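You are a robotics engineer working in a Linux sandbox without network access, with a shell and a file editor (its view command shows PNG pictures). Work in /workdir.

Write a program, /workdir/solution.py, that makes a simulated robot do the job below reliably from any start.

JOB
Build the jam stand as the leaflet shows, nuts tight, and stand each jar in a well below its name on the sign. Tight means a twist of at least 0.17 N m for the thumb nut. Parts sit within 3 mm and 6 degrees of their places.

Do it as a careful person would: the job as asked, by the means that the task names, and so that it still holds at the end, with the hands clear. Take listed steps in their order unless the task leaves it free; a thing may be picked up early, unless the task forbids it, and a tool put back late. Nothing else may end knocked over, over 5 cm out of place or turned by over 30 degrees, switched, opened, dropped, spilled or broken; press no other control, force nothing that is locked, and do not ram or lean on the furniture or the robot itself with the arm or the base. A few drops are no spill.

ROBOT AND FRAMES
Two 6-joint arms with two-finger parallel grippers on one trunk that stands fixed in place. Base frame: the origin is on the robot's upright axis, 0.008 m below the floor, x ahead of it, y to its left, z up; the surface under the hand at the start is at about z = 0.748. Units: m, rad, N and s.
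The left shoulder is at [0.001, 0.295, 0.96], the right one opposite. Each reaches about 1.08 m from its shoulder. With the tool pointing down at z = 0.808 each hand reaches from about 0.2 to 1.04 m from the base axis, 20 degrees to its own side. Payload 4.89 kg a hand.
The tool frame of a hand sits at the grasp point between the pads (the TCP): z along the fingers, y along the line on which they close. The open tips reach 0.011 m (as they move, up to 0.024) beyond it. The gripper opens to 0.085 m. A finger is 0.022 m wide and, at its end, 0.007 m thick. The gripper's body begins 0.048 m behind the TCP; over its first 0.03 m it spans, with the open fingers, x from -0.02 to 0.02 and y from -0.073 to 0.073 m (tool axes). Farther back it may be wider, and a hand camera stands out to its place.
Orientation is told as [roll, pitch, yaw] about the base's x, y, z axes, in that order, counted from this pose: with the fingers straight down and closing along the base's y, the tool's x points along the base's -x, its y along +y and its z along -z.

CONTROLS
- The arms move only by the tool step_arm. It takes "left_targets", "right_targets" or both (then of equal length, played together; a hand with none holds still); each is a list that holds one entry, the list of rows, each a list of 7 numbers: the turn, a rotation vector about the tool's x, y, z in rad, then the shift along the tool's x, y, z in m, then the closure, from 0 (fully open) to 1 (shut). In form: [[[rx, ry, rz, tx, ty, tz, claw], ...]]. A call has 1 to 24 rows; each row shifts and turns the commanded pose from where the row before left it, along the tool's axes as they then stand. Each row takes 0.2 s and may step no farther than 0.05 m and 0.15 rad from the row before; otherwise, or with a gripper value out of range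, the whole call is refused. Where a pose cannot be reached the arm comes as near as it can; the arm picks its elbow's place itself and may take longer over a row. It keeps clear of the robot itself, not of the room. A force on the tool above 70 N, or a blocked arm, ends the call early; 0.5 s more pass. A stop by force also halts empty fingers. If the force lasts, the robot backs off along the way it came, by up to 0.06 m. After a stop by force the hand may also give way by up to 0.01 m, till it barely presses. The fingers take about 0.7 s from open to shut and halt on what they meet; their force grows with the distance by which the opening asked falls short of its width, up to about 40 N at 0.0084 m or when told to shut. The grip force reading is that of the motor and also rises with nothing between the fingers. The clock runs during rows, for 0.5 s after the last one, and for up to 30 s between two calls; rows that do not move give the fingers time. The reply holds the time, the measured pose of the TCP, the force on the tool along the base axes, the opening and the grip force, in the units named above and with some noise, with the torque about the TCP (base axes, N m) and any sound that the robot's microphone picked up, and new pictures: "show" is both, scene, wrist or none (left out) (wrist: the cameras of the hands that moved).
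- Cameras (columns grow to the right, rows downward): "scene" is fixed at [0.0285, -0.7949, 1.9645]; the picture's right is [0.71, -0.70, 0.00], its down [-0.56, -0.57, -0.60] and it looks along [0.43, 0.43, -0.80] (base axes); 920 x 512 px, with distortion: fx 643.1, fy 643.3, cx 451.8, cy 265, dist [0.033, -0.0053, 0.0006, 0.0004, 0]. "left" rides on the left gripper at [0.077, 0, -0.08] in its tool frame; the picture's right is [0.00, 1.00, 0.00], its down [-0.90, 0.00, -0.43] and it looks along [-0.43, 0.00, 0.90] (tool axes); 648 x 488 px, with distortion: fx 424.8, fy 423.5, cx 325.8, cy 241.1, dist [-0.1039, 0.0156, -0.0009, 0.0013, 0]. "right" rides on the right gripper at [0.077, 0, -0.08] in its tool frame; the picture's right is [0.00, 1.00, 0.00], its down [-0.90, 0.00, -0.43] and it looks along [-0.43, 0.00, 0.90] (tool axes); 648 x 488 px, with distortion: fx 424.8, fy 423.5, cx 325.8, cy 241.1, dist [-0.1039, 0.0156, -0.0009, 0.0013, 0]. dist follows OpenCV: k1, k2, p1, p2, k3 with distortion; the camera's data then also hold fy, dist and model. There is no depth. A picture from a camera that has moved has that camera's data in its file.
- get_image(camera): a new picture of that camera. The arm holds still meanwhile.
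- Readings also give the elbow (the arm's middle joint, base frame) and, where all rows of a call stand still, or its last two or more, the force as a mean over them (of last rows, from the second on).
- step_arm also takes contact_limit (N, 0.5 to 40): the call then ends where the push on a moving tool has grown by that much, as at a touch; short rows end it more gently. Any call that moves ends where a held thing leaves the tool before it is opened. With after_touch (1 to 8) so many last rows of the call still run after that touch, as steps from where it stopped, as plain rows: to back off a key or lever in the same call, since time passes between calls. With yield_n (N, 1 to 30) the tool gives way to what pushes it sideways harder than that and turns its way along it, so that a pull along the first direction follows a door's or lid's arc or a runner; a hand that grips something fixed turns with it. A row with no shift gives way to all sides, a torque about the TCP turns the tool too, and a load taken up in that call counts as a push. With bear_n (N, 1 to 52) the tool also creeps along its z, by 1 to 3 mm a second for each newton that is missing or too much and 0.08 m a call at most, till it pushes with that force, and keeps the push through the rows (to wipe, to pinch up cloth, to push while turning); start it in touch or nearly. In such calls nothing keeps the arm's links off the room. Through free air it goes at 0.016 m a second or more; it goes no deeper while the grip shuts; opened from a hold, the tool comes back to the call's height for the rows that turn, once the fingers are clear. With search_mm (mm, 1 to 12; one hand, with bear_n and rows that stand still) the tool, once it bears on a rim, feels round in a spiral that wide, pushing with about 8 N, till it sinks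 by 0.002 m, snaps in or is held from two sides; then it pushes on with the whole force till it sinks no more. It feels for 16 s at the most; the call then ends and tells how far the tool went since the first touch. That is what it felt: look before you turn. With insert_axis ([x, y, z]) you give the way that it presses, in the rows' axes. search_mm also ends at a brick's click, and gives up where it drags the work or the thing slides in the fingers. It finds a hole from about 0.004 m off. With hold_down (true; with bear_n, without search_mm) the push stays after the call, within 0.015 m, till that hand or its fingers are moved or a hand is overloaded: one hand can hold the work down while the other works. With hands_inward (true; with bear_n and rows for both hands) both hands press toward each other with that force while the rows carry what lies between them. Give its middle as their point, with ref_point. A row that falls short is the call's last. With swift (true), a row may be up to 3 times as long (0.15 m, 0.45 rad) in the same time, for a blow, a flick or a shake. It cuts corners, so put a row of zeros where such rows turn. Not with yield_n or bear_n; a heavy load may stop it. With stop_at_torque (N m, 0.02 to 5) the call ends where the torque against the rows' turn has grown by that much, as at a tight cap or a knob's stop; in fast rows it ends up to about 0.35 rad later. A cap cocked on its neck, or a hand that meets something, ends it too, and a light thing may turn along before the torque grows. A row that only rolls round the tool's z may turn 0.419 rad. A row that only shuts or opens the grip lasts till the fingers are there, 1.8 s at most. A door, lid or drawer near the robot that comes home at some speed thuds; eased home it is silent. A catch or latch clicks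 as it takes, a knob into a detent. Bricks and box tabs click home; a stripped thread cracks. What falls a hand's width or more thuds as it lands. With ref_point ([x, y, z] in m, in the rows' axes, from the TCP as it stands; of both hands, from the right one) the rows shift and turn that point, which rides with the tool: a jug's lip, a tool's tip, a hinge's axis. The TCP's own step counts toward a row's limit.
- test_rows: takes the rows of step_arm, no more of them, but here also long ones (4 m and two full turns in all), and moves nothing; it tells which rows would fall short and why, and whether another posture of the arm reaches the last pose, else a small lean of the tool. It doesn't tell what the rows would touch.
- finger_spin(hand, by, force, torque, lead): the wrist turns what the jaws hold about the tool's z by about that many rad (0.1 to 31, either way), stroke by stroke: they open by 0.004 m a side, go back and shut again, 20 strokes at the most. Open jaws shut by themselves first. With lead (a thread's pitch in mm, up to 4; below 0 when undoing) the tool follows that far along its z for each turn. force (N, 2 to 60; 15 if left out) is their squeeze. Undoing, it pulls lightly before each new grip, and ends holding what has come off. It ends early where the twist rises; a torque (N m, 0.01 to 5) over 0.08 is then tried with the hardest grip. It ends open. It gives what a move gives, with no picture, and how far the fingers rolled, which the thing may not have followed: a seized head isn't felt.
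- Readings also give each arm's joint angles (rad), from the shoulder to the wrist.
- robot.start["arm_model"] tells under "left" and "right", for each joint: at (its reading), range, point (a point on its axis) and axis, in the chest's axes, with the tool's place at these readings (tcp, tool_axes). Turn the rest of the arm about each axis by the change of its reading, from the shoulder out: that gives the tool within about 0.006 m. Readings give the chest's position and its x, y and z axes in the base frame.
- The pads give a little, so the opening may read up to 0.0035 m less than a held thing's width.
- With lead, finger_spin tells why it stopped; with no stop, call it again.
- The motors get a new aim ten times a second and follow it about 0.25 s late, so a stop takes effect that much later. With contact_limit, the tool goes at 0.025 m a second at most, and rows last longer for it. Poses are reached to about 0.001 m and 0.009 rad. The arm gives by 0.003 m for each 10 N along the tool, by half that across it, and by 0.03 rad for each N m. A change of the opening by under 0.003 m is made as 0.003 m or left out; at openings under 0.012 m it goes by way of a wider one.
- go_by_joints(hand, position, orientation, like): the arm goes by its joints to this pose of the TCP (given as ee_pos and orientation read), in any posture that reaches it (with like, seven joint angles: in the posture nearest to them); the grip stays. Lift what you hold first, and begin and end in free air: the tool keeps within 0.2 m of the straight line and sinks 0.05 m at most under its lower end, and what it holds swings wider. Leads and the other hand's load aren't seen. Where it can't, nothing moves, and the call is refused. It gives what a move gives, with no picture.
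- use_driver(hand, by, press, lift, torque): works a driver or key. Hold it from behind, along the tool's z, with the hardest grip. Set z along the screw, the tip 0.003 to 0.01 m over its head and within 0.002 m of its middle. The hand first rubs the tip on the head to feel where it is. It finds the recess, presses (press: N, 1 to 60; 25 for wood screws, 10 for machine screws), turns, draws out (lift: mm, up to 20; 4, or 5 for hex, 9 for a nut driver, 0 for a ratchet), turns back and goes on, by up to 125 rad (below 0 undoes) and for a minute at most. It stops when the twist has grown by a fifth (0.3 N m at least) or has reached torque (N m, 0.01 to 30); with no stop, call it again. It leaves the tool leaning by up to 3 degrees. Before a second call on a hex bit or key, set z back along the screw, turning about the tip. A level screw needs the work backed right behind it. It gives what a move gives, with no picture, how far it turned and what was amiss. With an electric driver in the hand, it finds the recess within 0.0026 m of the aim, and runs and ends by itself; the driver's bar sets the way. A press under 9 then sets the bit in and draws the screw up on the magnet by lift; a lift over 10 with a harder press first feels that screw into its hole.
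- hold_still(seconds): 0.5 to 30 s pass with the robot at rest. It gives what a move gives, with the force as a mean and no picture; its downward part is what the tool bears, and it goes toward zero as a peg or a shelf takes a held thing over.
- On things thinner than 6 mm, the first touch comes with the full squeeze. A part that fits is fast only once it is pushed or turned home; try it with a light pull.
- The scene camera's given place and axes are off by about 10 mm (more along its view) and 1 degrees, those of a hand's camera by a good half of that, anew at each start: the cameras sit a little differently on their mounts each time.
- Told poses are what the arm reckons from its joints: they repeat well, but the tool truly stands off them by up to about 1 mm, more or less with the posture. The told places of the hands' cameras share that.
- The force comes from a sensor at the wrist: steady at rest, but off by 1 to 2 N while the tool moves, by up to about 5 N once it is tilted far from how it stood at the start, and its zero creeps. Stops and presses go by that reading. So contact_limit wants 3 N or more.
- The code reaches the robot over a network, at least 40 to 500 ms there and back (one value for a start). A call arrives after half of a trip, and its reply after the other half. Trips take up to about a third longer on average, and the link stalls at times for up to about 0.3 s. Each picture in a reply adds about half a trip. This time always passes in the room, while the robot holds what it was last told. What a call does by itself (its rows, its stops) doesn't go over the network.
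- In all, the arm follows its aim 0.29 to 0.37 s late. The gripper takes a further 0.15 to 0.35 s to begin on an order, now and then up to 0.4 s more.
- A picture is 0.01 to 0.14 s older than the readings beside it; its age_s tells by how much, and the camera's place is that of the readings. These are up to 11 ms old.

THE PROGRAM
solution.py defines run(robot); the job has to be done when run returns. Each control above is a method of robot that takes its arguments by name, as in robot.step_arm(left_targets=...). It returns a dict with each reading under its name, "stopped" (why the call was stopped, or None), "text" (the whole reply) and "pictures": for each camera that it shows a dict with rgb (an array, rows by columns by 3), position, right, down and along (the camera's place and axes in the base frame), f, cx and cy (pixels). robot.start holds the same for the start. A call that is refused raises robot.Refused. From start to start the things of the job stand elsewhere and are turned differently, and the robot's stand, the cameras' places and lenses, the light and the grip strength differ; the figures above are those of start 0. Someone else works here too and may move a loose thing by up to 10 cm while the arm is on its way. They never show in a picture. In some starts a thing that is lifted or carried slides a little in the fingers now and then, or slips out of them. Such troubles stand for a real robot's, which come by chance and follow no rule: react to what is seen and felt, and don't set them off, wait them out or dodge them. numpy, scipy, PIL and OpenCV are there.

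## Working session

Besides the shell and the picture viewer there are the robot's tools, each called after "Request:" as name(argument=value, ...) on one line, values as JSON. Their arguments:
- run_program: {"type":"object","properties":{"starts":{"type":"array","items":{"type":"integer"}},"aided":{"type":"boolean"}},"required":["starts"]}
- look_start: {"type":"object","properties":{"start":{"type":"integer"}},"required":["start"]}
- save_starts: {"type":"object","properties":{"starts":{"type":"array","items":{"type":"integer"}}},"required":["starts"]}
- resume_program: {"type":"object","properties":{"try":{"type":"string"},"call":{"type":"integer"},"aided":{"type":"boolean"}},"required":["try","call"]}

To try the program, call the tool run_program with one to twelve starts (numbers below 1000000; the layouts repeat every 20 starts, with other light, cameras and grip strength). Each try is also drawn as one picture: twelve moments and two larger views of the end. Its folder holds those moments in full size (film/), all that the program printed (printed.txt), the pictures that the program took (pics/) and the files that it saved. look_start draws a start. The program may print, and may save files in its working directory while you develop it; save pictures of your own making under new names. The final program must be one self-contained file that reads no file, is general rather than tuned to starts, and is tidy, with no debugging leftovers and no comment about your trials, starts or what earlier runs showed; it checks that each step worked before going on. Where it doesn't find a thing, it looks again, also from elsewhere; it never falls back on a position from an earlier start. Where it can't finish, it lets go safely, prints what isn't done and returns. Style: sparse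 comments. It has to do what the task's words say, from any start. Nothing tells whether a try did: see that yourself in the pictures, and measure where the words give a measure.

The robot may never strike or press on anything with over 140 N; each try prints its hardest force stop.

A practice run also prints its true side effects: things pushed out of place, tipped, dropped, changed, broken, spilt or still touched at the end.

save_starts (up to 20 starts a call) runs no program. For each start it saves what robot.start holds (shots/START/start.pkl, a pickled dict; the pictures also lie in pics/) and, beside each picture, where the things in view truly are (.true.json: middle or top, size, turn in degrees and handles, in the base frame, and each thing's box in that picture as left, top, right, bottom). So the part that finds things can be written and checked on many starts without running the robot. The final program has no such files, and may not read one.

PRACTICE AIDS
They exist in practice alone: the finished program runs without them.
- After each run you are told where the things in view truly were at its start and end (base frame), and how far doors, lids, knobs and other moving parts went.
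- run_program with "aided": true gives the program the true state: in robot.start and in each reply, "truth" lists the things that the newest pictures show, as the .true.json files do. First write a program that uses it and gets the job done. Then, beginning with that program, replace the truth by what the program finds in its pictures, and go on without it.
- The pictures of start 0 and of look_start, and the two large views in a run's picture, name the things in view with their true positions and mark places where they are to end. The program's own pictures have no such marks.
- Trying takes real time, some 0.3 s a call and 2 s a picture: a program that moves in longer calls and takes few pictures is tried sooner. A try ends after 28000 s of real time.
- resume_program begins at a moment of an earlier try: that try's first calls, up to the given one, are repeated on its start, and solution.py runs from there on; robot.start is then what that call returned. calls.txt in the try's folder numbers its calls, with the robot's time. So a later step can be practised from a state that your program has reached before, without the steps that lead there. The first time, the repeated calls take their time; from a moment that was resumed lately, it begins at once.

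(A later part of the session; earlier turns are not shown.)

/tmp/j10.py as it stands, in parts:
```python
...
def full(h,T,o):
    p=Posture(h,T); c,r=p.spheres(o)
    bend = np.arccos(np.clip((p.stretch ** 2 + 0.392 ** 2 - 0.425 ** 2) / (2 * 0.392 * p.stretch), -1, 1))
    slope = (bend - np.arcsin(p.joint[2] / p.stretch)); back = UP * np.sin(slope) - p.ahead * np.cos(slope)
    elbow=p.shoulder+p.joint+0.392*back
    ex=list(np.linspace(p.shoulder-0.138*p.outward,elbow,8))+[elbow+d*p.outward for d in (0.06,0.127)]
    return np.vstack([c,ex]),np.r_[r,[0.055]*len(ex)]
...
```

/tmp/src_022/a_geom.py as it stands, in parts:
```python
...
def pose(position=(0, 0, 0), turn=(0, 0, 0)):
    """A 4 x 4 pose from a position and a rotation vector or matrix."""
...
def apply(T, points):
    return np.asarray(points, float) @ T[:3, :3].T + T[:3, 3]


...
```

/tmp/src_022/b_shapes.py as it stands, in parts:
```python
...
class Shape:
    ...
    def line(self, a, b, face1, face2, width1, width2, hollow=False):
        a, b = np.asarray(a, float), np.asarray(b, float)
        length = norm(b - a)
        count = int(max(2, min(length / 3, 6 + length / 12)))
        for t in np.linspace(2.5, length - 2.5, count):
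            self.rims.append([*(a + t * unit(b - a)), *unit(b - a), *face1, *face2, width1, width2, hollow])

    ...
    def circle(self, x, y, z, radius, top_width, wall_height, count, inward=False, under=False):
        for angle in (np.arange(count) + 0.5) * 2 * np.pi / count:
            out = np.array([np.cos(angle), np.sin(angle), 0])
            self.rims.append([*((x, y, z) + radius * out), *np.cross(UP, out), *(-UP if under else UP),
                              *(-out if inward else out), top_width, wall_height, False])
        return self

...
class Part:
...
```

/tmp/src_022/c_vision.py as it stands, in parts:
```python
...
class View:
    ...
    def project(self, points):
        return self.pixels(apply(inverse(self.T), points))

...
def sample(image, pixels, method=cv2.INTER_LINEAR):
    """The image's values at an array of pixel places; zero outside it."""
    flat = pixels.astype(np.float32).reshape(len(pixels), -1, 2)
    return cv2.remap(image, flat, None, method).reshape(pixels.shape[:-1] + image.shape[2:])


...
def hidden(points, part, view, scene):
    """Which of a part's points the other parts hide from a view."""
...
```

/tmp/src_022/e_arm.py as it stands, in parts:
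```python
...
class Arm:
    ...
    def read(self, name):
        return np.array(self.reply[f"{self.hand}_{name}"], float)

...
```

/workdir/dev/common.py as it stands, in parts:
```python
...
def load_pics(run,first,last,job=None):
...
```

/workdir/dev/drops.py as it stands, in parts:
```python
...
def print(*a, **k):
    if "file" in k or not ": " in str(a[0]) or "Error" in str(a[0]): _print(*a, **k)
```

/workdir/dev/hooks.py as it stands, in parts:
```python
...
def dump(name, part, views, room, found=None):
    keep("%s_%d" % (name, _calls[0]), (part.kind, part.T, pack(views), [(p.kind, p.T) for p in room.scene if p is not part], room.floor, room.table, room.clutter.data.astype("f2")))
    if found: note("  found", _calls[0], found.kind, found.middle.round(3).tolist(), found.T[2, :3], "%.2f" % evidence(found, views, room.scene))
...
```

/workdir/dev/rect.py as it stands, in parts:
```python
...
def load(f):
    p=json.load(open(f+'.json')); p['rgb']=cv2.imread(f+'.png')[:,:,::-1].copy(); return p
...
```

View /tmp/m.png

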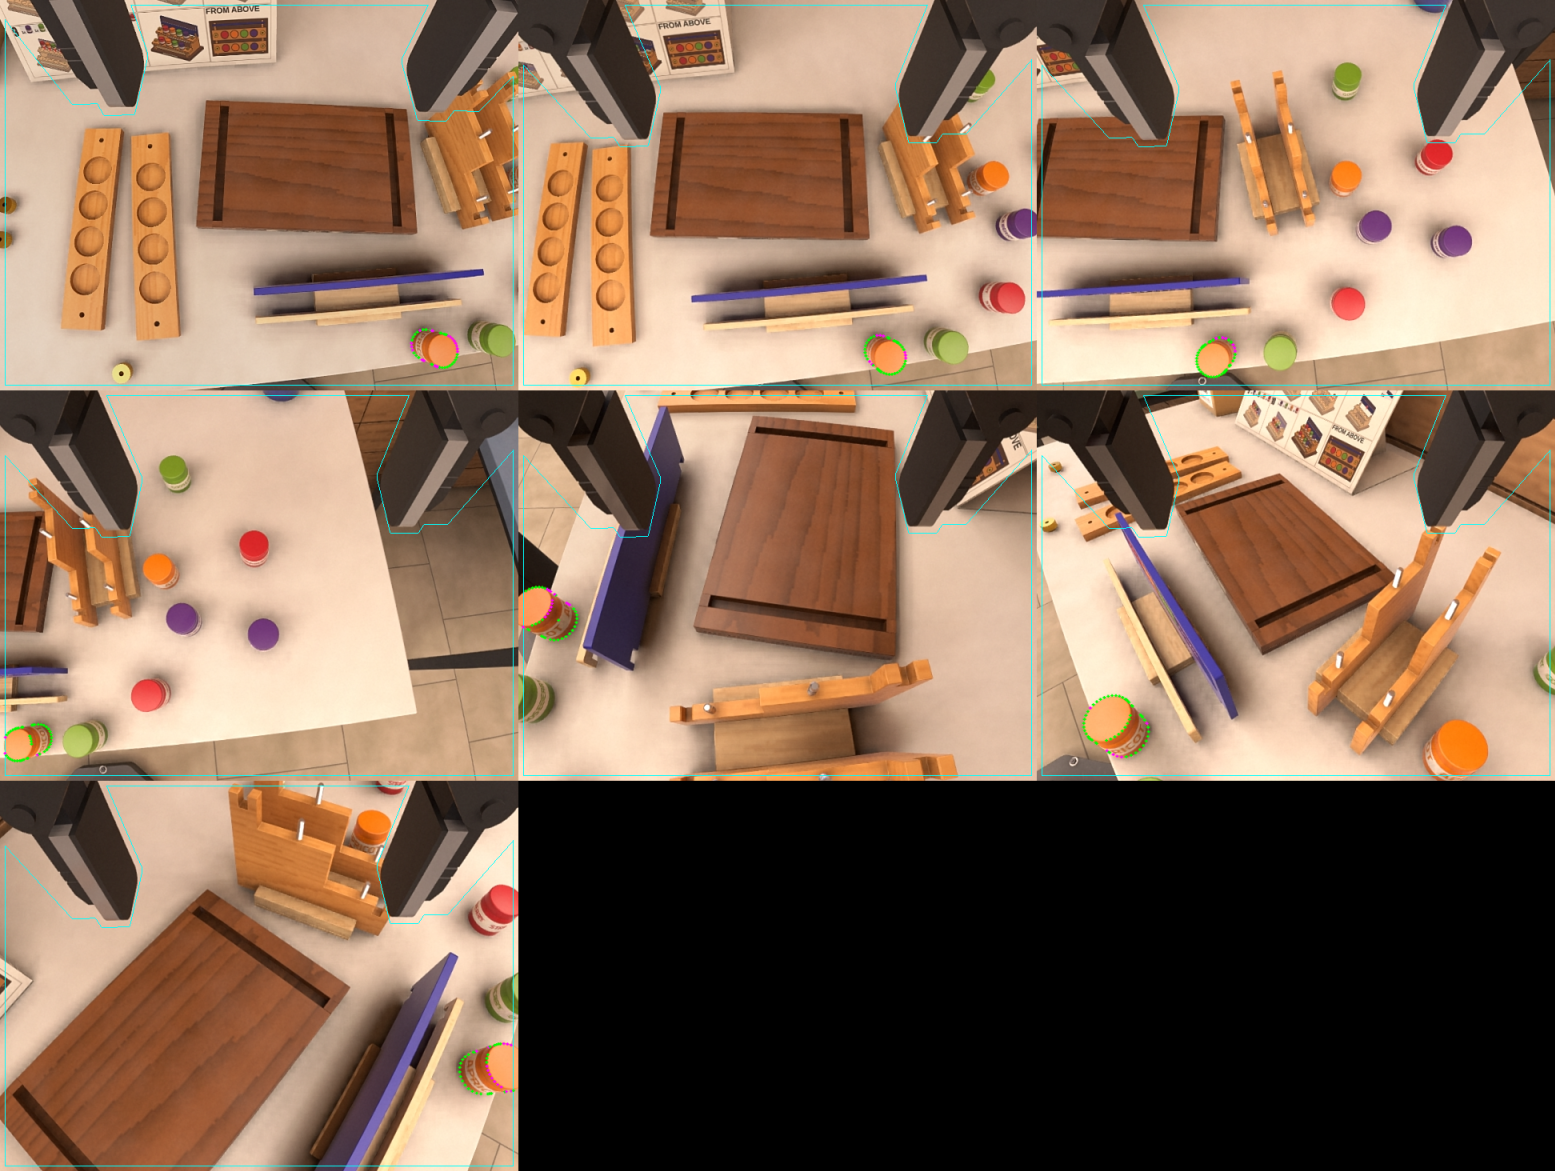

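```bash
cd /workdir && cat > /tmp/j12.py <<'E'
exec(open('/workdir/dev/common.py').read())
D={}
for run in sys.argv[1:]:
    job,views=load_pics(run,1,60); r=job.room; parts=r.parts
    if '73' in run: parts=parts+[Part('apricot',pose((0.439,-0.191,r.floor)))]
    for v in views[:20]:
        hsv=v.hsv()
        for i,p in enumerate(parts):
            if p.kind=='plinth': continue
            q=apply(p.T,p.shape.core); a=v.project(q); s=(sample(v.free,a,cv2.INTER_NEAREST)>0)&~hidden(q,p,v,parts)
            if s.mean()>0.6: D.setdefault((p.kind,run[-2:],i),[]).append(np.median(sample(hsv,a)[s],0))
pickle.dump(D,open('/tmp/cols.pkl','wb'))
E
python /tmp/j12.py runs/0{19,20,21,22}_start*; python - <<'E'
import pickle,numpy as np,cv2
D=pickle.load(open('/tmp/cols.pkl','rb'))
col=dict(apricot=(0,100,255),nut=(0,200,200),shelf=(120,120,120),cheek=(0,0,0),rail=(255,150,0),strawberry=(0,0,200),gooseberry=(0,180,0),blackberry=(150,0,120),sign=(255,0,0))
im=np.full((620,1560,3),255,'u1')
for x in range(-20,111,10): cv2.line(im,((x+20)*7,0),((x+20)*7,600),(220,)*3); cv2.putText(im,str(x),((x+20)*7,615),0,0.4,0)
for y in range(11): cv2.line(im,(0,60*y),(1560,60*y),(220,)*3); cv2.putText(im,'%.1f'%(1-y/10),(0,60*y),0,0.4,0)
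for x in range(0,16): cv2.line(im,(940+x*40,0),(940+x*40,600),(220,)*3); cv2.putText(im,'%.1f'%(x/10),(940+x*40,615),0,0.4,0)
for (k,r,i),vs in D.items():
    for h,s,v in vs:
        if h<-40: h=(h+140)/3+85
        cv2.circle(im,(int((h+20)*7),int(600-600*s)),1,col[k],-1)
        if k in('apricot','nut','shelf'): cv2.circle(im,(int(940+400*v),int(600-600*s)),1,col[k],-1)
cv2.imwrite('/tmp/m.png',im)
for kind in ('apricot','nut','gooseberry','strawberry','blackberry'):
    L=sorted((np.median(v,0)[[1,0,2]].astype(float).round(2).tolist(),r) for (k,r,i),v in D.items() if k==kind); print(kind,len(L),L[:4])
E
```

```text
apricot 64 [([0.46, 30.08, 0.96], '73'), ([0.5, 26.32, 1.01], '47'), ([0.58, 25.86, 1.23], '53'), ([0.61, 26.39, 1.07], '51')]
nut 127 [([0.31, 73.96, 1.04], '47'), ([0.33, 67.16, 1.0], '73'), ([0.44, 59.45, 1.0], '73'), ([0.46, 56.02, 1.07], 't7')]
gooseberry 64 [([0.42, 89.16, 0.86], '73'), ([0.44, 87.95, 0.87], '51'), ([0.44, 88.67, 0.85], '80'), ([0.44, 88.75, 0.85], '53')]
strawberry 64 [([0.54, -4.24, 0.92], '51'), ([0.55, -3.48, 0.91], '47'), ([0.56, -3.72, 0.92], '80'), ([0.56, -3.5, 0.93], 't7')]
blackberry 64 [([0.37, -92.82, 0.74], '51'), ([0.37, -92.81, 0.69], '57'), ([0.37, -92.02, 0.75], '47'), ([0.38, -93.85, 0.73], 't7')]
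```

View /tmp/m.png

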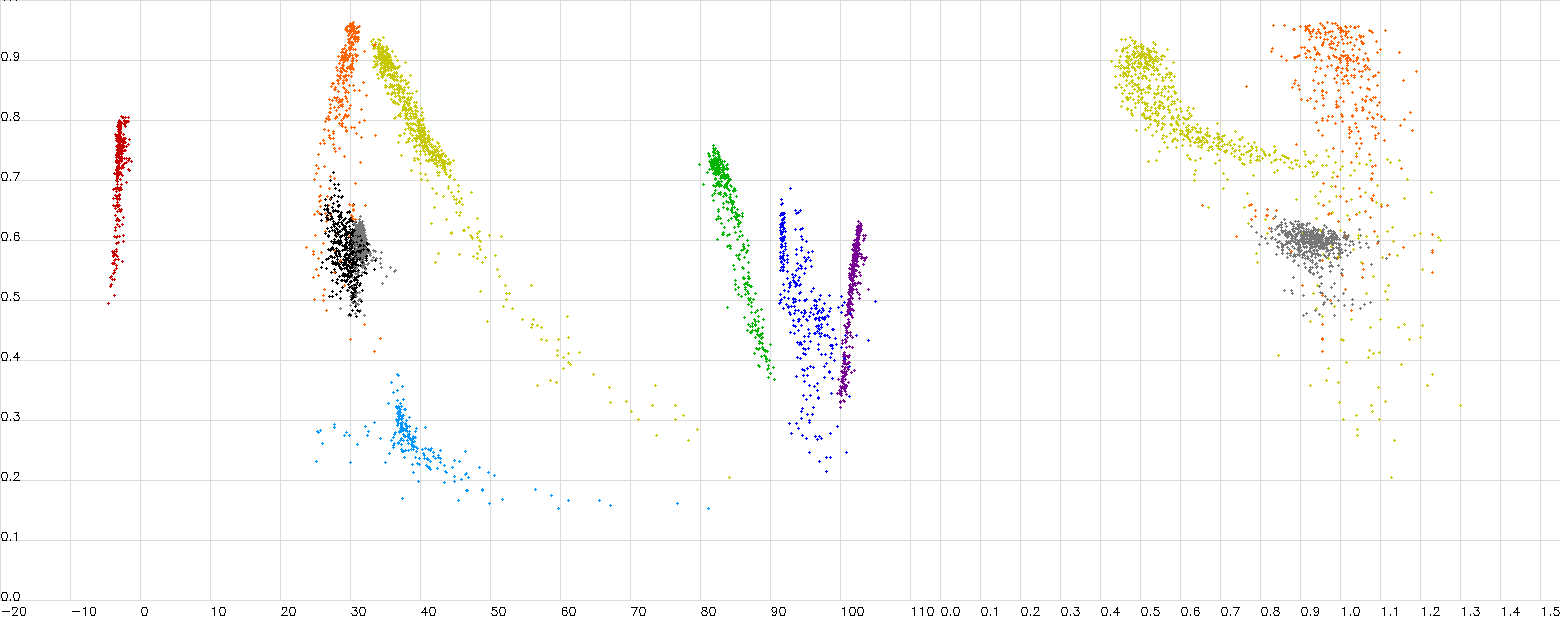

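```bash
cd /workdir && ls && wc -l src/*.py && cat src/c_vision.py
```

```text
build.py
dev
pics
runs
shots
solution.py
src
start0
    88 src/a_geom.py
   196 src/b_shapes.py
    94 src/bb_body.py
   296 src/c_vision.py
   213 src/d_find.py
   190 src/dd_fallen.py
   129 src/e_arm.py
   273 src/f_room.py
   228 src/g_plan.py
   244 src/h_handle.py
   177 src/j_job.py
  2128 total


# ---------------------------------------------------------------- pictures

COLOURS = dict(  # ranges of hue, saturation and value, with the table taken as white
    table=((-190, 190), (-1, 0.11), (0.55, 1.6)),
    walnut=((10, 30), (0.25, 0.82), (0.08, 0.76)),
    beech=((22, 38), (0.33, 0.76), (0.42, 1.50)),
    pine=((27, 78), (0.115, 0.46), (0.58, 1.50)),
    blue=((-135, -106), (0.28, 1.1), (0.08, 1.2)),
    brass=((33.5, 58), (0.5, 1.1), (0.20, 1.8)),
    strawberry=((-16, 8), (0.42, 1.1), (0.25, 1.6)),
    apricot=((18, 35), (0.60, 1.1), (0.70, 1.7)),
    gooseberry=((65, 105), (0.33, 1.1), (0.20, 1.4)),
    blackberry=((-104, -65), (0.26, 1.1), (0.08, 1.2)))


class Camera:
    """What is known of a hand camera: its told mount, how it truly sits on it, and its reading of the table."""

    def __init__(self, mount):
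        self.mount, self.correction, self.white = mount, np.eye(4), np.full(3, 170.0)

    def balance(self, views):
        pixels = [view.smooth[::6, ::6][view.free[::6, ::6] > 0] for view in views]
        table = np.vstack([p[p[:, 2] >= np.percentile(p[:, 2], 75)] for p in pixels])
        unclipped = table[table.max(1) <= max(248, np.percentile(table.max(1), 10))]
        self.white = np.median(unclipped / unclipped[:, 2:], 0) * np.percentile(table[:, 2], 68)


def told_pose(picture):
    axes = np.array([picture["right"], picture["down"], picture["along"]]).T
    return pose(picture["position"], Rotation.from_matrix(axes).as_matrix())


class View:
    """A hand camera's picture with the pose it was taken from."""

    def __init__(self, picture, camera, opening):
        self.camera, self.opening, self.tints = camera, opening, {}
        self.rgb = np.asarray(picture["rgb"])
        self.size = np.array(self.rgb.shape[1::-1])
        self.focal = np.array([picture["f"], picture.get("fy", picture["f"])])
        self.centre = np.array([picture["cx"], picture["cy"]])
        self.dist = np.asarray(picture.get("dist", np.zeros(5)), float)
        self.told = told_pose(picture)
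        self.T = self.told @ camera.correction
        self.smooth = cv2.GaussianBlur(self.rgb.astype(np.float32), (0, 0), 0.6)
        self.free = self.mask_fingers()

    @property
    def eye(self):
        return self.T[:3, 3]

    def pixels(self, local):
        depth = np.maximum(local[..., 2], 1e-4)
        x, y = np.clip(local[..., 0] / depth, -1.5, 1.5), np.clip(local[..., 1] / depth, -1.5, 1.5)
        k1, k2, p1, p2, k3 = self.dist
        r2 = x * x + y * y
        gain = 1 + r2 * (k1 + r2 * (k2 + r2 * k3))
        bent = np.stack([x * gain + 2 * p1 * x * y + p2 * (r2 + 2 * x * x),
                         y * gain + 2 * p2 * x * y + p1 * (r2 + 2 * y * y)], -1)
        return bent * self.focal + self.centre

    def project(self, points):
        return self.pixels(apply(inverse(self.T), points))

    def hsv(self):
        hsv = cv2.cvtColor(self.smooth / self.camera.white.astype(np.float32), cv2.COLOR_RGB2HSV)
        hsv[..., 0] = (hsv[..., 0] + 180) % 360 - 180
        return hsv

    def tint(self, colour):
        """How well each pixel matches a colour, from 0 to 255."""
        if colour not in self.tints:
            low, high = np.array(COLOURS[colour], np.float32).T
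            hsv = self.hsv()
            inside = np.minimum(hsv - low, high - hsv) / np.float32([4, 0.08, 0.14])
            self.tints[colour] = (255 * np.clip(0.5 + inside.min(2), 0, 1)).astype(np.uint8)
        return self.tints[colour]

    def mask_fingers(self):
        """1 where the picture shows the room, 0 on the hand's own fingers and on the border."""
        free = np.zeros(self.rgb.shape[:2], np.uint8)
        free[3:-3, 3:-3] = 1
        from_tool = inverse(self.camera.mount @ self.camera.correction)
        half, tip = self.opening / 2, tip_reach(self.opening) - 0.0015
        pieces = (((0, 0), (0.0075, 0), (0, 0.038), (0.0075, 0.038)),
                  ((0.007, 0.005), (0.015, 0.005), (0.004, 0.038), (0.018, 0.038)),
                  ((0, 0.038), (0.019, 0.036), (0.04, 0.044), (0.04, 0.07), (-0.4 * half, 0.07)))
        for side, piece in itertools.product((-1, 1), pieces):
            corners = [(x, side * (half + out), tip - back) for out, back in piece for x in (-0.0115, 0.0115)]
            outline = cv2.convexHull(self.pixels(apply(from_tool, corners)).round().astype(np.int32))
            cv2.fillConvexPoly(free, outline, 0)
        near = cv2.erode(free, np.ones((61, 61), np.uint8), borderValue=1) == 0
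        near[:self.size[1] // 2] = False
        grey = (self.smooth.max(2) < 60) & (np.ptp(self.smooth, axis=2) < 12)
        free[near & (cv2.morphologyEx(grey.astype(np.uint8), cv2.MORPH_OPEN, np.ones((7, 7))) > 0)] = 0
        return cv2.erode(free, np.ones((7, 7), np.uint8))

    def mask_spheres(self, centres, radii):
        local = apply(inverse(self.T), centres)
        for at, point, radius in zip(self.pixels(local), local, radii):
            if point[2] > 0.7 * norm(point[:2]):
                cv2.circle(self.free, at.round().astype(int), int(self.focal[0] * (radius + 0.003) / point[2]), 0, -1)


def sample(image, pixels, method=cv2.INTER_LINEAR):
    """The image's values at an array of pixel places; zero outside it."""
    flat = pixels.astype(np.float32).reshape(len(pixels), -1, 2)
    return cv2.remap(image, flat, None, method).reshape(pixels.shape[:-1] + image.shape[2:])


class Edges:
    """The points of a part's edges that one view shows, and the picture's contrast across each.
    By colour, only the outline counts, and only the step from the part's own colour to another."""

    STEP = 0.5

    def __init__(self, part, view, scene, reach, by_colour):
        self.part, self.view = part, view
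        shape = part.shape
        eye = apply(inverse(part.T), view.eye)
        rims = shape.rims
        toward = eye - rims[:, :3]
        scale = view.focal[0] / (toward ** 2).sum(1)
        wide1 = (toward * rims[:, 6:9]).sum(1) * rims[:, 12] * scale
        wide2 = (toward * rims[:, 9:12]).sum(1) * rims[:, 13] * scale
        outline = ((wide1 > 0) != (wide2 > 0)) & (rims[:, 14] == 0)
        keep = outline & (rims[:, 13] < 1) if by_colour else outline | (np.minimum(wide1, wide2) > 4)
        points, along, outline = rims[keep, :3], rims[keep, 3:6], outline[keep]
        outward = rims[keep, 6:9] + rims[keep, 9:12]
        self.index = np.flatnonzero(keep)
        for side in (-1, 1):
            out = side * unit(np.cross(UP, eye - shape.flanks[:, :3]))
            points = np.vstack([points, shape.flanks[:, :3] + shape.flanks[:, 3:] * out])
            along, outward = np.vstack([along, 0 * out + UP]), np.vstack([outward, out])
            outline = np.r_[outline, np.ones(len(out), bool)]
            self.index = np.r_[self.index, -1 - np.arange(len(out))]
        world = apply(part.T, points)
        at = view.project(world)
        keep = ((at > 4) & (at < view.size - 5)).all(1)
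        if keep.any():
            keep &= sample(view.free, at, cv2.INTER_NEAREST) > 0
            keep &= ~shape.hides(eye, points, -0.0008 if shape.round else -0.0002)
            keep &= ~hidden(world + 0.004 * unit(view.eye - world), part, view, scene)
        self.count = int(keep.sum())
        if not self.count:
            return
        self.index = self.index[keep]
        self.points, self.outline, self.at, world = points[keep], outline[keep], at[keep], world[keep]
        turn = part.T[:3, :3].T * 1e-4
        tangent = unit(view.project(world + along[keep] @ turn) - self.at)
        self.normal = tangent[:, ::-1] * (1, -1)
        lean = view.project(world + outward[keep] @ turn) - self.at
        self.normal *= np.where((lean * self.normal).sum(1) < 0, -1, 1)[:, None]
        self.slope = np.stack([((view.project(world + 1e-4 * axis) - self.at) * self.normal).sum(1) / 1e-4
                               for axis in np.eye(3)], 1)
        half = int(np.ceil(min(60, 3 + reach * np.median(norm(self.slope))) / self.STEP)) + 2
        offsets = np.arange(-half, half + 1) * self.STEP
        line = self.at[:, None] + offsets[:, None] * self.normal[:, None]
        image = view.tint(shape.colour) if by_colour else view.smooth
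        profile = np.mean([sample(image, line + t * tangent[:, None]) for t in (-1.5, 0, 1.5)], 0)
        if by_colour:
            rise = np.maximum(-ndimage.gaussian_filter1d(profile, 4, axis=1, order=1)[:, 2:-2] / 12, 0.001)
        else:
            rise = norm(profile[:, 4:] - profile[:, :-4]) / np.sqrt(profile.mean((1, 2)) + 20)[:, None]
        free = sample(view.free, line, cv2.INTER_NEAREST)
        self.contrast = rise * free[:, 4:] * free[:, :-4]
        self.offsets, self.line = offsets[2:-2], line[:, 2:-2]

    def shift(self):
        """How far each point has moved across its edge, in pixels, since the contrast was read."""
        return ((self.view.project(apply(self.part.T, self.points)) - self.at) * self.normal).sum(1)

    def match(self, spread):
        """For each point the way to the picture's edge, in pixels, and how clear that edge is (0 to 1)."""
        c, shift = self.contrast, self.shift()
        peak = (c[:, 1:-1] >= c[:, :-2]) & (c[:, 1:-1] > c[:, 2:]) & (c[:, :-2] > 0) & (c[:, 2:] > 0)
        clear = c[:, 1:-1] ** 2 / (c[:, 1:-1] ** 2 + 1.0) * peak
        near = np.exp(-0.5 * ((self.offsets[1:-1] - shift[:, None]) / spread) ** 2)
        i, k = np.arange(self.count), (clear * near).argmax(1)
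        before, top, after = c[i, k], c[i, k + 1], c[i, k + 2]
        fine = 0.5 * (after - before) / np.maximum(2 * top - before - after, 1e-6)
        return self.offsets[k + 1] + np.clip(fine, -0.5, 0.5) * self.STEP - shift, clear[i, k]


def hidden(points, part, view, scene):
    """Which of a part's points the other parts hide from a view."""
    result = np.zeros(len(points), bool)
    for other in scene:
        if other is not part and may_hide(other, part, view.eye):
            back = inverse(other.T)
            result |= other.shape.hides(apply(back, view.eye), apply(back, points), 0.0007)
    return result


def may_hide(other, part, eye):
    a, b = other.middle - eye, part.middle - eye
    if norm(a) - other.shape.radius > norm(b) + part.shape.radius:
        return False
    cones = sum(np.arcsin(min(1, p.shape.radius / norm(d))) for p, d in ((other, a), (part, b)))
    return np.arccos(np.clip(unit(a) @ unit(b), -1, 1)) < cones


class Freedom:
    """Parts or views that a fit may move as one, with the expected size of the move (mm, degrees).
    Without a frame, each member moves in its own."""

    def __init__(self, members, shift, turn, frame=None):
        self.members, self.frame = list(members), frame
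        self.sigma = np.r_[np.broadcast_to(shift, 3) * MM, np.broadcast_to(turn, 3) * DEG]
        self.spent = np.zeros(6)

    def effect(self, edges):
        """Pixels by which the edge points move for one sigma of each of the six moves."""
        sign = (edges.part in self.members) - (edges.view in self.members)
        if not sign:
            return None
        F = self.frame if self.frame is not None else edges.part.T if sign > 0 else edges.view.T
        lever = apply(edges.part.T, edges.points) - F[:3, 3]
        return sign * np.c_[edges.slope @ F[:3, :3], np.cross(lever, edges.slope) @ F[:3, :3]] * self.sigma

    def move(self, sigmas):
        self.spent += sigmas
        D = pose(*(sigmas * self.sigma).reshape(2, 3))
        for member in self.members:
            member.T = member.T @ D if self.frame is None else self.frame @ D @ inverse(self.frame) @ member.T


def read_edges(parts, views, scene, reach, by_colour=False):
    found = (Edges(part, view, scene, reach, by_colour) for part in parts for view in views)
    return [edges for edges in found if edges.count >= 4]


def fit(parts, views, freedoms, scene, rounds=(1.5, 0.5), by_colour=False):
    """Moves the freedoms till the parts' edges lie on those in the views. Rounds give the errors expected, in mm."""
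    size = 6 * len(freedoms)
    for error in rounds:
        groups = read_edges(parts, views, scene, 2.5 * error * MM, by_colour)
        for share in (1, 0.6, 0.3):
            H, g = np.eye(size), -np.concatenate([f.spent for f in freedoms])
            for edges in groups:
                spread = 1.0 + share * error * MM * np.median(norm(edges.slope))
                miss, clear = edges.match(spread)
                weight = clear / (1 + (miss / (0.5 * spread)) ** 2) ** 2 / spread
                effects = [(i, f.effect(edges)) for i, f in enumerate(freedoms)]
                effects = [(i, J) for i, J in effects if J is not None]
                if effects:
                    J = np.hstack([J for _, J in effects])
                    index = np.concatenate([np.arange(6 * i, 6 * i + 6) for i, _ in effects])
                    H[np.ix_(index, index)] += J.T @ (J * weight[:, None])
                    g[index] += J.T @ (weight * miss)
            for freedom, step in zip(freedoms, np.linalg.solve(H, g).reshape(-1, 6)):
                freedom.move(step)


def search(parts, views, freedom, scene, reach):
    """A wide search for the move of one freedom that lays most edge points on edges; reach in mm."""
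    groups = read_edges(parts, views, scene, reach * MM)
    if not groups:
        return
    rng = np.random.default_rng(0)
    effects = [freedom.effect(edges) / Edges.STEP for edges in groups]
    J = np.vstack(effects) * Edges.STEP
    moves = np.vstack([np.zeros(6), rng.normal(size=(1500, 6))])
    for blur in (3.0, 2.0, 1.5, 1.0, 0.7):
        score = -0.002 * len(J) * (moves ** 2).sum(1)
        for edges, effect in zip(groups, effects):
            table = ndimage.gaussian_filter1d(likelihood(edges), blur / Edges.STEP, axis=1, mode="constant")
            table = np.pad(table * np.hypot(1, blur / 1.5), ((0, 0), (1, 1)))
            index = np.clip((moves @ effect.T + table.shape[1] / 2).astype(int), 0, table.shape[1] - 1)
            score += table[np.arange(edges.count), index].sum(1)
        best = moves[np.argsort(-score)[:30]]
        scatter = np.linalg.cholesky(np.linalg.inv(J.T @ J / len(J) / (0.8 * blur) ** 2 + 3 * np.eye(6)))
        moves = np.vstack([best, np.repeat(best, 25, 0) + rng.normal(size=(750, 6)) @ scatter.T])
    freedom.move(best[0])


def likelihood(edges):
    return edges.contrast ** 2 / (edges.contrast ** 2 + 2.0)


def edge_hits(parts, views, scene):
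    """For each edge point in sight, whether it lies on an edge in its view, and whether it is on the outline."""
    results = [np.zeros((2, 0), bool)]
    for edges in read_edges(parts, views, scene, 0):
        miss, clear = edges.match(1.5)
        results.append([(np.abs(miss) < 1.5) & (clear > 0.25), edges.outline])
    return np.hstack(results)


def agreement(parts, views, scene):
    """The share of the parts' outline that lies on edges in the views."""
    hits, outline = edge_hits(parts, views, scene)
    return hits[outline].sum() / max(outline.sum(), 16)
```

```bash
cd /workdir && cat src/d_find.py && cat dev/common.py
```

```text
# ---------------------------------------------------------------- finding parts

CELL = 0.003
RACK_PITCH = 0.04
WORKSPACE = np.array([(0.25, -0.9), (1.3, -0.9), (1.3, 0.95), (0.25, 0.95)])
LEVELS = dict(plinth=(10,), cheek=(45, 92, 128), rail=(23,), sign=(50, 78), shelf=(8,), nut=(10,))


def grid(area, z, cell=CELL):
    x, y = (np.arange(low, high, cell) for low, high in area.T)
    return np.stack(np.broadcast_arrays(x[:, None], y, z), -1)


def depth_in(region, points):
    """How far points lie inside a convex outline that runs anticlockwise."""
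    inward = unit(np.roll(region, -1, 0) - region)[:, ::-1] * (-1, 1)
    return (points[..., :2] @ inward.T - (region * inward).sum(1)).min(-1)


def occupancy(views, images, points):
    """For each point the mean of the images, over the views that show it, and the number of those."""
    total, count = np.zeros((2,) + points.shape[:-1], np.float32)
    for view, image in zip(views, images):
        at = view.project(points)
        seen = sample(view.free, at, cv2.INTER_NEAREST)
        total += seen * sample(image, at)
        count += seen
    return (total / 255 + 0.03) / (count + 0.1), count


def guesses(kind, views, region, floor):
    """The likeliest poses of a part that stands on a floor, from level cuts through its colour in the views."""
    shape, area = SHAPES[kind], np.array([region.min(0), region.max(0)])
    area = area + shape.radius * np.array([[-1], [1]])
    images = [view.tint(shape.colour) for view in views]
    levels = MM * np.array(LEVELS.get(kind, (43,)))
    cuts = [occupancy(views, images, grid(area, floor + z))[0] ** 2 for z in levels]
    half = CELL * np.ceil((shape.radius + 0.02) / CELL)
    patch = np.array([(-half, -half), (half + 1e-6, half + 1e-6)])
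    steps = 1 if shape.round else 2 * int(np.pi * shape.radius / 0.006)
    yaws = np.linspace(-np.pi / 2, 1.5 * np.pi, steps, endpoint=False)
    if kind != "cheek":
        yaws = yaws[:(steps + 1) // 2]
    best, best_yaw = np.zeros((2,) + cuts[0].shape, np.float32)
    for yaw in yaws:
        score = 0
        for z, cut in zip(levels, cuts):
            distance = Part(kind, yawed(yaw)).distance(grid(patch, z))
            inside, ring = distance < 0, (distance > 0.006) & (distance < 0.016)
            score += cv2.filter2D(cut, -1, inside / inside.sum() - 0.7 * ring / ring.sum()) / len(cuts)
        best_yaw[score > best] = yaw
        best = np.maximum(best, score)
    places = grid(area, floor)
    best[depth_in(region, places) < 0] = 0
    while best.max() > 0.08:
        index = np.unravel_index(best.argmax(), best.shape)
        T = pose(places[index]) @ yawed(best_yaw[index])
        yield Part(kind, T)
        best[(np.abs(apply(inverse(T), places)) < 0.008 + 0.2 * shape.high).all(-1)] = 0


def resting(parts, shift, rise, turn):
    """The freedom of parts that slide and turn on a level surface."""
    return Freedom(parts, (shift, shift, rise), (0, 0, turn), pose(parts[0].middle))


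def colour_share(part, views, scene):
    """The share of the part's inside that shows its colour in the views, and how many whole views that rests on."""
    shape, points, values = part.shape, apply(part.T, part.shape.coloured), [np.zeros(1)]
    for view in views:
        at, eye = view.project(points), apply(inverse(part.T), view.eye)
        seen = (sample(view.free, at, cv2.INTER_NEAREST) > 0) & ~hidden(points, part, view, scene)
        seen &= ~drums_hide(shape.labels, eye, shape.coloured - eye, 0)
        values.append(sample(view.tint(shape.colour), at)[seen] / 255)
    values = np.concatenate(values)
    return values.mean(), len(values) / len(points)


def is_gone(part, views, scene):
    share, seen = colour_share(part, views, scene)
    return seen > 0.6 and share < 0.3 and agreement([part], views, scene) < 0.4


def evidence(part, views, scene):
    """How well the views bear out that the part is where it is thought to be, from 0 to 1."""
    return agreement([part], views, scene) * min(1, colour_share(part, views, scene)[0] / 0.7)


def coverage(part, views):
    points = apply(part.T, part.shape.core)
    return np.max([sample(view.free, view.project(points), cv2.INTER_NEAREST) for view in views], 0).mean()


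def settle(part, views, scene, rise=2):
    """Lays a resting part, known to within a few mm, on its edges in the views, and returns the evidence for it."""
    start, results = part.T, []
    for by_colour in (False, True):
        part.T = start
        if by_colour:
            fit([part], views, [resting([part], 8, rise, 4)], scene, (8, 4, 2), by_colour)
        search([part], views, resting([part], 3, rise, 1.5), scene, 10)
        fit([part], views, [resting([part], 3, rise, 2)], scene)
        results.append((evidence(part, views, scene), part.T))
        if results[-1][0] > 0.8:
            break
    score, part.T = max(results, key=lambda result: result[0])
    return score


def overlap(a, b):
    return max((p.distance(apply(q.T, q.shape.core)) < 0).mean() for p, q in ((a, b), (b, a)))


def find(kind, number, views, scene, region, floor):
    """Up to so many parts of a kind that are not yet in the scene."""
    found, fair = [], []

    def vacant(part):
        return len(found) < number and all(overlap(part, other) < 0.1 for other in scene + found)

    beside_sign = [Part(kind, other.T @ pose((0, y, 0))) for other in scene for y in (-RACK_PITCH, RACK_PITCH)
                   if (kind, other.kind) == ("rail", "sign")]
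    for part in itertools.islice(itertools.chain(beside_sign, guesses(kind, views, region, floor)), 30):
        if vacant(part):
            score = settle(part, views, scene + found) * min(1, coverage(part, views) / 0.7)
            note('  find', kind, part.middle, round(score, 2))
            if score > 0.5 and vacant(part):
                (found if score > 0.7 else fair).append(part)
    for part in sorted(fair, key=lambda part: -evidence(part, views, scene + found)):
        if vacant(part):
            found.append(part)
    return found


def table_outline(views, floor):
    places = grid(WORKSPACE[::2], floor, 0.01)
    bare = occupancy(views, [view.tint("table") for view in views], places)[0] > 0.7
    labels = ndimage.label(ndimage.binary_opening(bare, iterations=2))[0]
    sizes = np.bincount(labels.ravel())
    large = (labels > 0) & (sizes[labels] > 0.1 * sizes[1:].max())
    points = places[large][:, :2].astype(np.float32)
    front_corners = sorted(cv2.boxPoints(cv2.minAreaRect(points)), key=lambda corner: corner[0])[:2]
    return cv2.convexHull(np.vstack([points, front_corners]))[:, 0].astype(float)


def calibrate(parts, views, rounds, error=3, by_colour=False, wobble=0):
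    """Fits the parts' places together with the way the cameras sit on their mounts."""
    cameras = {view.camera: view for view in views}
    mounts = [Freedom([view for view in views if view.camera is camera], (5, 5, 10), 0.7) for camera in cameras]
    places = [resting([part], error, error, error / 2) for part in parts]
    wobbles = [Freedom([view], 0.4, 0.05) for view in views if wobble]
    fit(parts, views, mounts + places + wobbles, parts, rounds, by_colour)
    for camera, view in cameras.items():
        camera.correction = inverse(view.told) @ view.T


def clutter_points(views, scene, region, floor):
    """Points in whatever else stands on the table: columns that no view shows as plain and empty."""
    images = []
    for view in views:
        hsv = view.hsv()
        busy = cv2.morphologyEx(hsv[..., 2], cv2.MORPH_GRADIENT, np.ones((5, 5))) > 0.17
        marked = ((busy | (hsv[..., 1] > 0.28)) & (view.free > 0)).astype(np.uint8)
        images.append(255 * cv2.morphologyEx(marked, cv2.MORPH_CLOSE, np.ones((45, 45))))
    area = np.array([region.min(0), region.max(0) + (0.1, 0)])
    places = np.array([grid(area, floor + z, 0.015) for z in np.arange(0, 0.27, 0.02)])
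    share, count = occupancy(views, images, places)
    filled = (share > 0.88) & (count > 0)
    filled[0] &= np.min([part.distance(places[1]) for part in scene], 0) > 0.035
    filled[0] = ndimage.binary_opening(filled[0] & (depth_in(region, places[0]) > -0.2), np.ones((4, 4)))
    return np.vstack([places[np.logical_and.accumulate(filled)], np.zeros(3)])


def face_colours(part, views, scene, points, outward):
    """The median colour of each of some points on a face, over the views that look onto it; NaN if none does."""
    points, outward = apply(part.T, np.asarray(points) * MM), part.T[:3, :3] @ outward
    colours = [np.full(points.shape, np.nan)]
    for view in views:
        at = view.project(points)
        seen = (unit(view.eye - points) @ outward > 0.2) & (sample(view.free, at, cv2.INTER_NEAREST) > 0)
        seen &= ~hidden(points, part, view, scene)
        colours.append(np.where(seen[:, None], sample(view.smooth, at) / view.camera.white, np.nan))
    return np.ma.median(np.ma.masked_invalid(colours), 0).filled(np.nan)


def shows_label(plinth, views, scene):
    """Whether the plinth's front turns paler where the label's ends should be; None if these were not seen."""
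    points = list(itertools.product([-100], (-70, -67, -64, -56, -53, -50, 70, 67, 64, 56, 53, 50), (7, 9, 11, 13)))
    green = face_colours(plinth, views, scene, points, (-1, 0, 0))[:, 1].reshape(2, 2, -1)
    ratios = (green[:, 1] / (green[:, 0] + 0.001))[~np.isnan(green).any(1)]
    note('  label', len(ratios), np.median(np.r_[ratios, 1]))
    return np.median(ratios) > 1.22 if len(ratios) >= 8 else None


def upside_down(part, views, scene):
    """Whether the part is a jar that shows paler on its shoulder than where its label should be."""
    sides = [yawed(angle)[:3, 0] for angle in np.arange(16) * np.pi / 8 if part.kind in JAMS]
    pale = [face_colours(part, views, scene, JAR[0] * out + np.outer((14.5, 33.5), UP), out).min(1) for out in sides]
    return np.nansum(np.diff(pale)) > 0


def read_sign(sign, views, scene):
    """The jams in the order of the wells, from the colours of their name plates; None if they don't show."""
    points = [(x + dx, 4, z) for x in WELLS for dx in np.linspace(-22, 22, 9) for z in np.linspace(50, 76, 8)]
    rgb = np.nan_to_num(face_colours(sign, views, scene, points, (0, 1, 0))).astype(np.float32)
    hue, saturation, _ = cv2.split(cv2.cvtColor(rgb.reshape(4, -1, 3), cv2.COLOR_RGB2HSV))
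    votes = {jam: ((abs(wrap((hue - np.mean(COLOURS[jam][0])) * DEG)) < 17 * DEG) & (saturation > 0.25)).mean(1)
             for jam in JAMS}
    order = max(itertools.permutations(JAMS), key=lambda jams: sum(votes[jam][i] for i, jam in enumerate(jams)))
    note('  sign', order, np.array([votes[j] for j in order]).round(2).tolist())
    return order if sum(votes[jam][i] > 0.12 for i, jam in enumerate(order)) >= 3 else None
import pickle,glob,sys,time,json
note=lambda *a:None
keep=dump=checkpoint=show=lambda *a:None
_calls=[0]
for f in sorted(glob.glob('/workdir/src/*.py')): exec(compile(open(f).read(),f,'exec'))
np.set_printoptions(suppress=True,linewidth=200,precision=2)
def truth_parts(things):
    out={}
    for t in things:
        n=t['name']; k={'stand plinth':'plinth','stepped cheek':'cheek','cross rail':'rail','jam sign':'sign','jar shelf':'shelf','thumb nut':'nut'}.get(n,n.split()[0])
        y=t['yaw']+{'plinth':90,'cheek':90,'sign':180,'rail':180}.get(k,0)
        c=np.array(t['centre'])-[0,0,t['size'][2]/2]
        out[(k,tuple(np.round(t['centre'],3)))]=Part(k,pose(c,(0,0,y*DEG)))
    return list(out.values())
def draw(view,parts,scene=None,sc=1):
    im=cv2.resize(view.rgb[:,:,::-1],None,fx=sc,fy=sc,interpolation=cv2.INTER_CUBIC)
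    m=cv2.resize(view.free,None,fx=sc,fy=sc); cs,_=cv2.findContours(m,cv2.RETR_LIST,cv2.CHAIN_APPROX_NONE); cv2.drawContours(im,cs,-1,(255,255,0),1)
    for e in read_edges(parts,[view],scene or parts,0):
        miss,clear=e.match(1.5)
        for p,m,c in zip(e.at,miss,clear):
            cv2.circle(im,tuple(((p+0.5)*sc*16-8).round().astype(int).tolist()),20,(0,255,0) if abs(m)<1 and c>0.25 else (255,0,255),-1,cv2.LINE_AA,4)
    return im[::-1,::-1].copy()
def sheet(ims,cols,name='/tmp/m.png',sc=1):
    ims=list(ims)
    while len(ims)%cols: ims.append(ims[0]*0)
    im=np.vstack([np.hstack(ims[i:i+cols]) for i in range(0,len(ims),cols)])
    cv2.imwrite(name,cv2.resize(im,None,fx=sc,fy=sc,interpolation=cv2.INTER_AREA))
def load_survey(run):
    d=pickle.load(open(f'{run}/log.pkl','rb'))
    things=list(d['start']['truth'])
    for l in d['log']: things+=l['own'].get('truth',[])
    st=d['start']
    cams={h:Camera(inverse(pose(st[h+'_ee_pos'],Rotation.from_euler('xyz',st[h+'_orientation']).as_matrix())@TOOL_DOWN)@told_pose(st['pictures'][h])) for h in HANDS}
    views=[View(l['pic'],cams[l['hand']],l['read'][l['hand']+'_opening']) for l in d['log']]
    for v,l in zip(views,d['log']): v.tag=l['tag']; v.read=l['read']; v.hand=l['hand']
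    for h in HANDS: cams[h].balance([v for v in views if v.hand==h and v.tag=='survey'])
    return views,truth_parts(things),d
def load_state(path):
    state=pickle.load(open(path,'rb'))
    fake=dict(position=np.zeros(3), right=np.eye(3)[0], down=np.eye(3)[1], along=np.eye(3)[2])
    class R: start=dict(state["arms"][0][2], pictures=dict(left=fake, right=fake)); Refused=KeyError
    job=Job(R); r=job.room
    r.table, r.floor, r.clutter, job.jams = state["table"], state["floor"], KDTree(state["clutter"].astype(float)), state["jams"]
    r.stand = {k: Part(*p) for k, p in state["stand"].items()}; r.loose = [Part(*p) for p in state["loose"]]; r.racks = [Part(*p) for p in state["racks"]]
    for a, (cam, claw, reply) in zip(r.arms, state["arms"]): vars(a.camera).update(cam); a.claw, a.aim = claw; a.reply = reply
    return job
def put_arm(a,T,opening=0.085):
    a.reply=dict(a.reply); a.aim=T; a.reply[a.hand+'_ee_pos']=T[:3,3]; a.reply[a.hand+'_orientation']=Rotation.from_matrix((T@TOOL_DOWN)[:3,:3]).as_euler('xyz'); a.reply[a.hand+'_opening']=opening
def unpack(ds):
    out=[]; cams={}
    for d in ds:
        v=View.__new__(View); vars(v).update(d); k=d['camera']['white'].tobytes()
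        if k not in cams: cams[k]=Camera.__new__(Camera); vars(cams[k]).update(d['camera'])
        v.camera=cams[k]; v.smooth=cv2.GaussianBlur(v.rgb.astype(np.float32),(0,0),0.6); out.append(v)
    return out
def load_lost(path):
    kind,T,vs,scene,floor,table,*cl=pickle.load(open(path,'rb'))
    r=load_state(sorted(glob.glob(path.rsplit('/',1)[0]+'/state_*'))[0]).room
    ps=[Part(*p) for p in scene]; r.stand=dict(plinth=ps[0]); r.loose=[p for p in ps[1:] if 'rack' not in p.kind]; r.racks=[p for p in ps if 'rack' in p.kind]
    r.palette=palette_of(path.rsplit('/',1)[0])
    return Part(kind,T),unpack(vs),r
def palette_of(run):
    import os
    f=run+'/palette.pkl'
    if os.path.exists(f): p=Palette.__new__(Palette); p.density=pickle.load(open(f,'rb')); return p
    job,views=load_pics(run,1,60); p=Palette(views[:20],job.room.parts); pickle.dump(p.density,open(f,'wb')); return p
def crop(view,point,half,size,parts=(),scene=None):
    c=view.project(point); h=half*view.focal[0]/norm(view.eye-point); s=size/2/h
    M=np.array([[-s,0,size/2+s*c[0]],[0,-s,size/2+s*c[1]]])
    im=cv2.warpAffine(view.rgb[:,:,::-1].copy(),M,(size,size),flags=cv2.INTER_CUBIC)
    for e in read_edges(parts,[view],scene or parts,0):
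        miss,clear=e.match(1.5)
        for p,m,k in zip(e.at,miss,clear):
            cv2.circle(im,tuple(((M@[*p,1])*16).round().astype(int).tolist()),16,(0,255,0) if abs(m)<1.5 and k>0.25 else (255,0,255),-1,cv2.LINE_AA,4)
    return im
def load_pics(run,first,last,job=None):
    job=job or load_state(run+'/state_left_cheek.pkl'); out=[]
    for f in sorted(glob.glob(run+'/pics/*.json')):
        n,h=f.split('/')[-1][:-5].split('_')[:2]
        if first<=int(n)<=last and h in HANDS:
            d=json.load(open(f)); d['rgb']=cv2.imread(f[:-4]+'png')[:,:,::-1]
            out.append(View(d,job.room.arms[HANDS.index(h)].camera,0.085))
    return job,out
```

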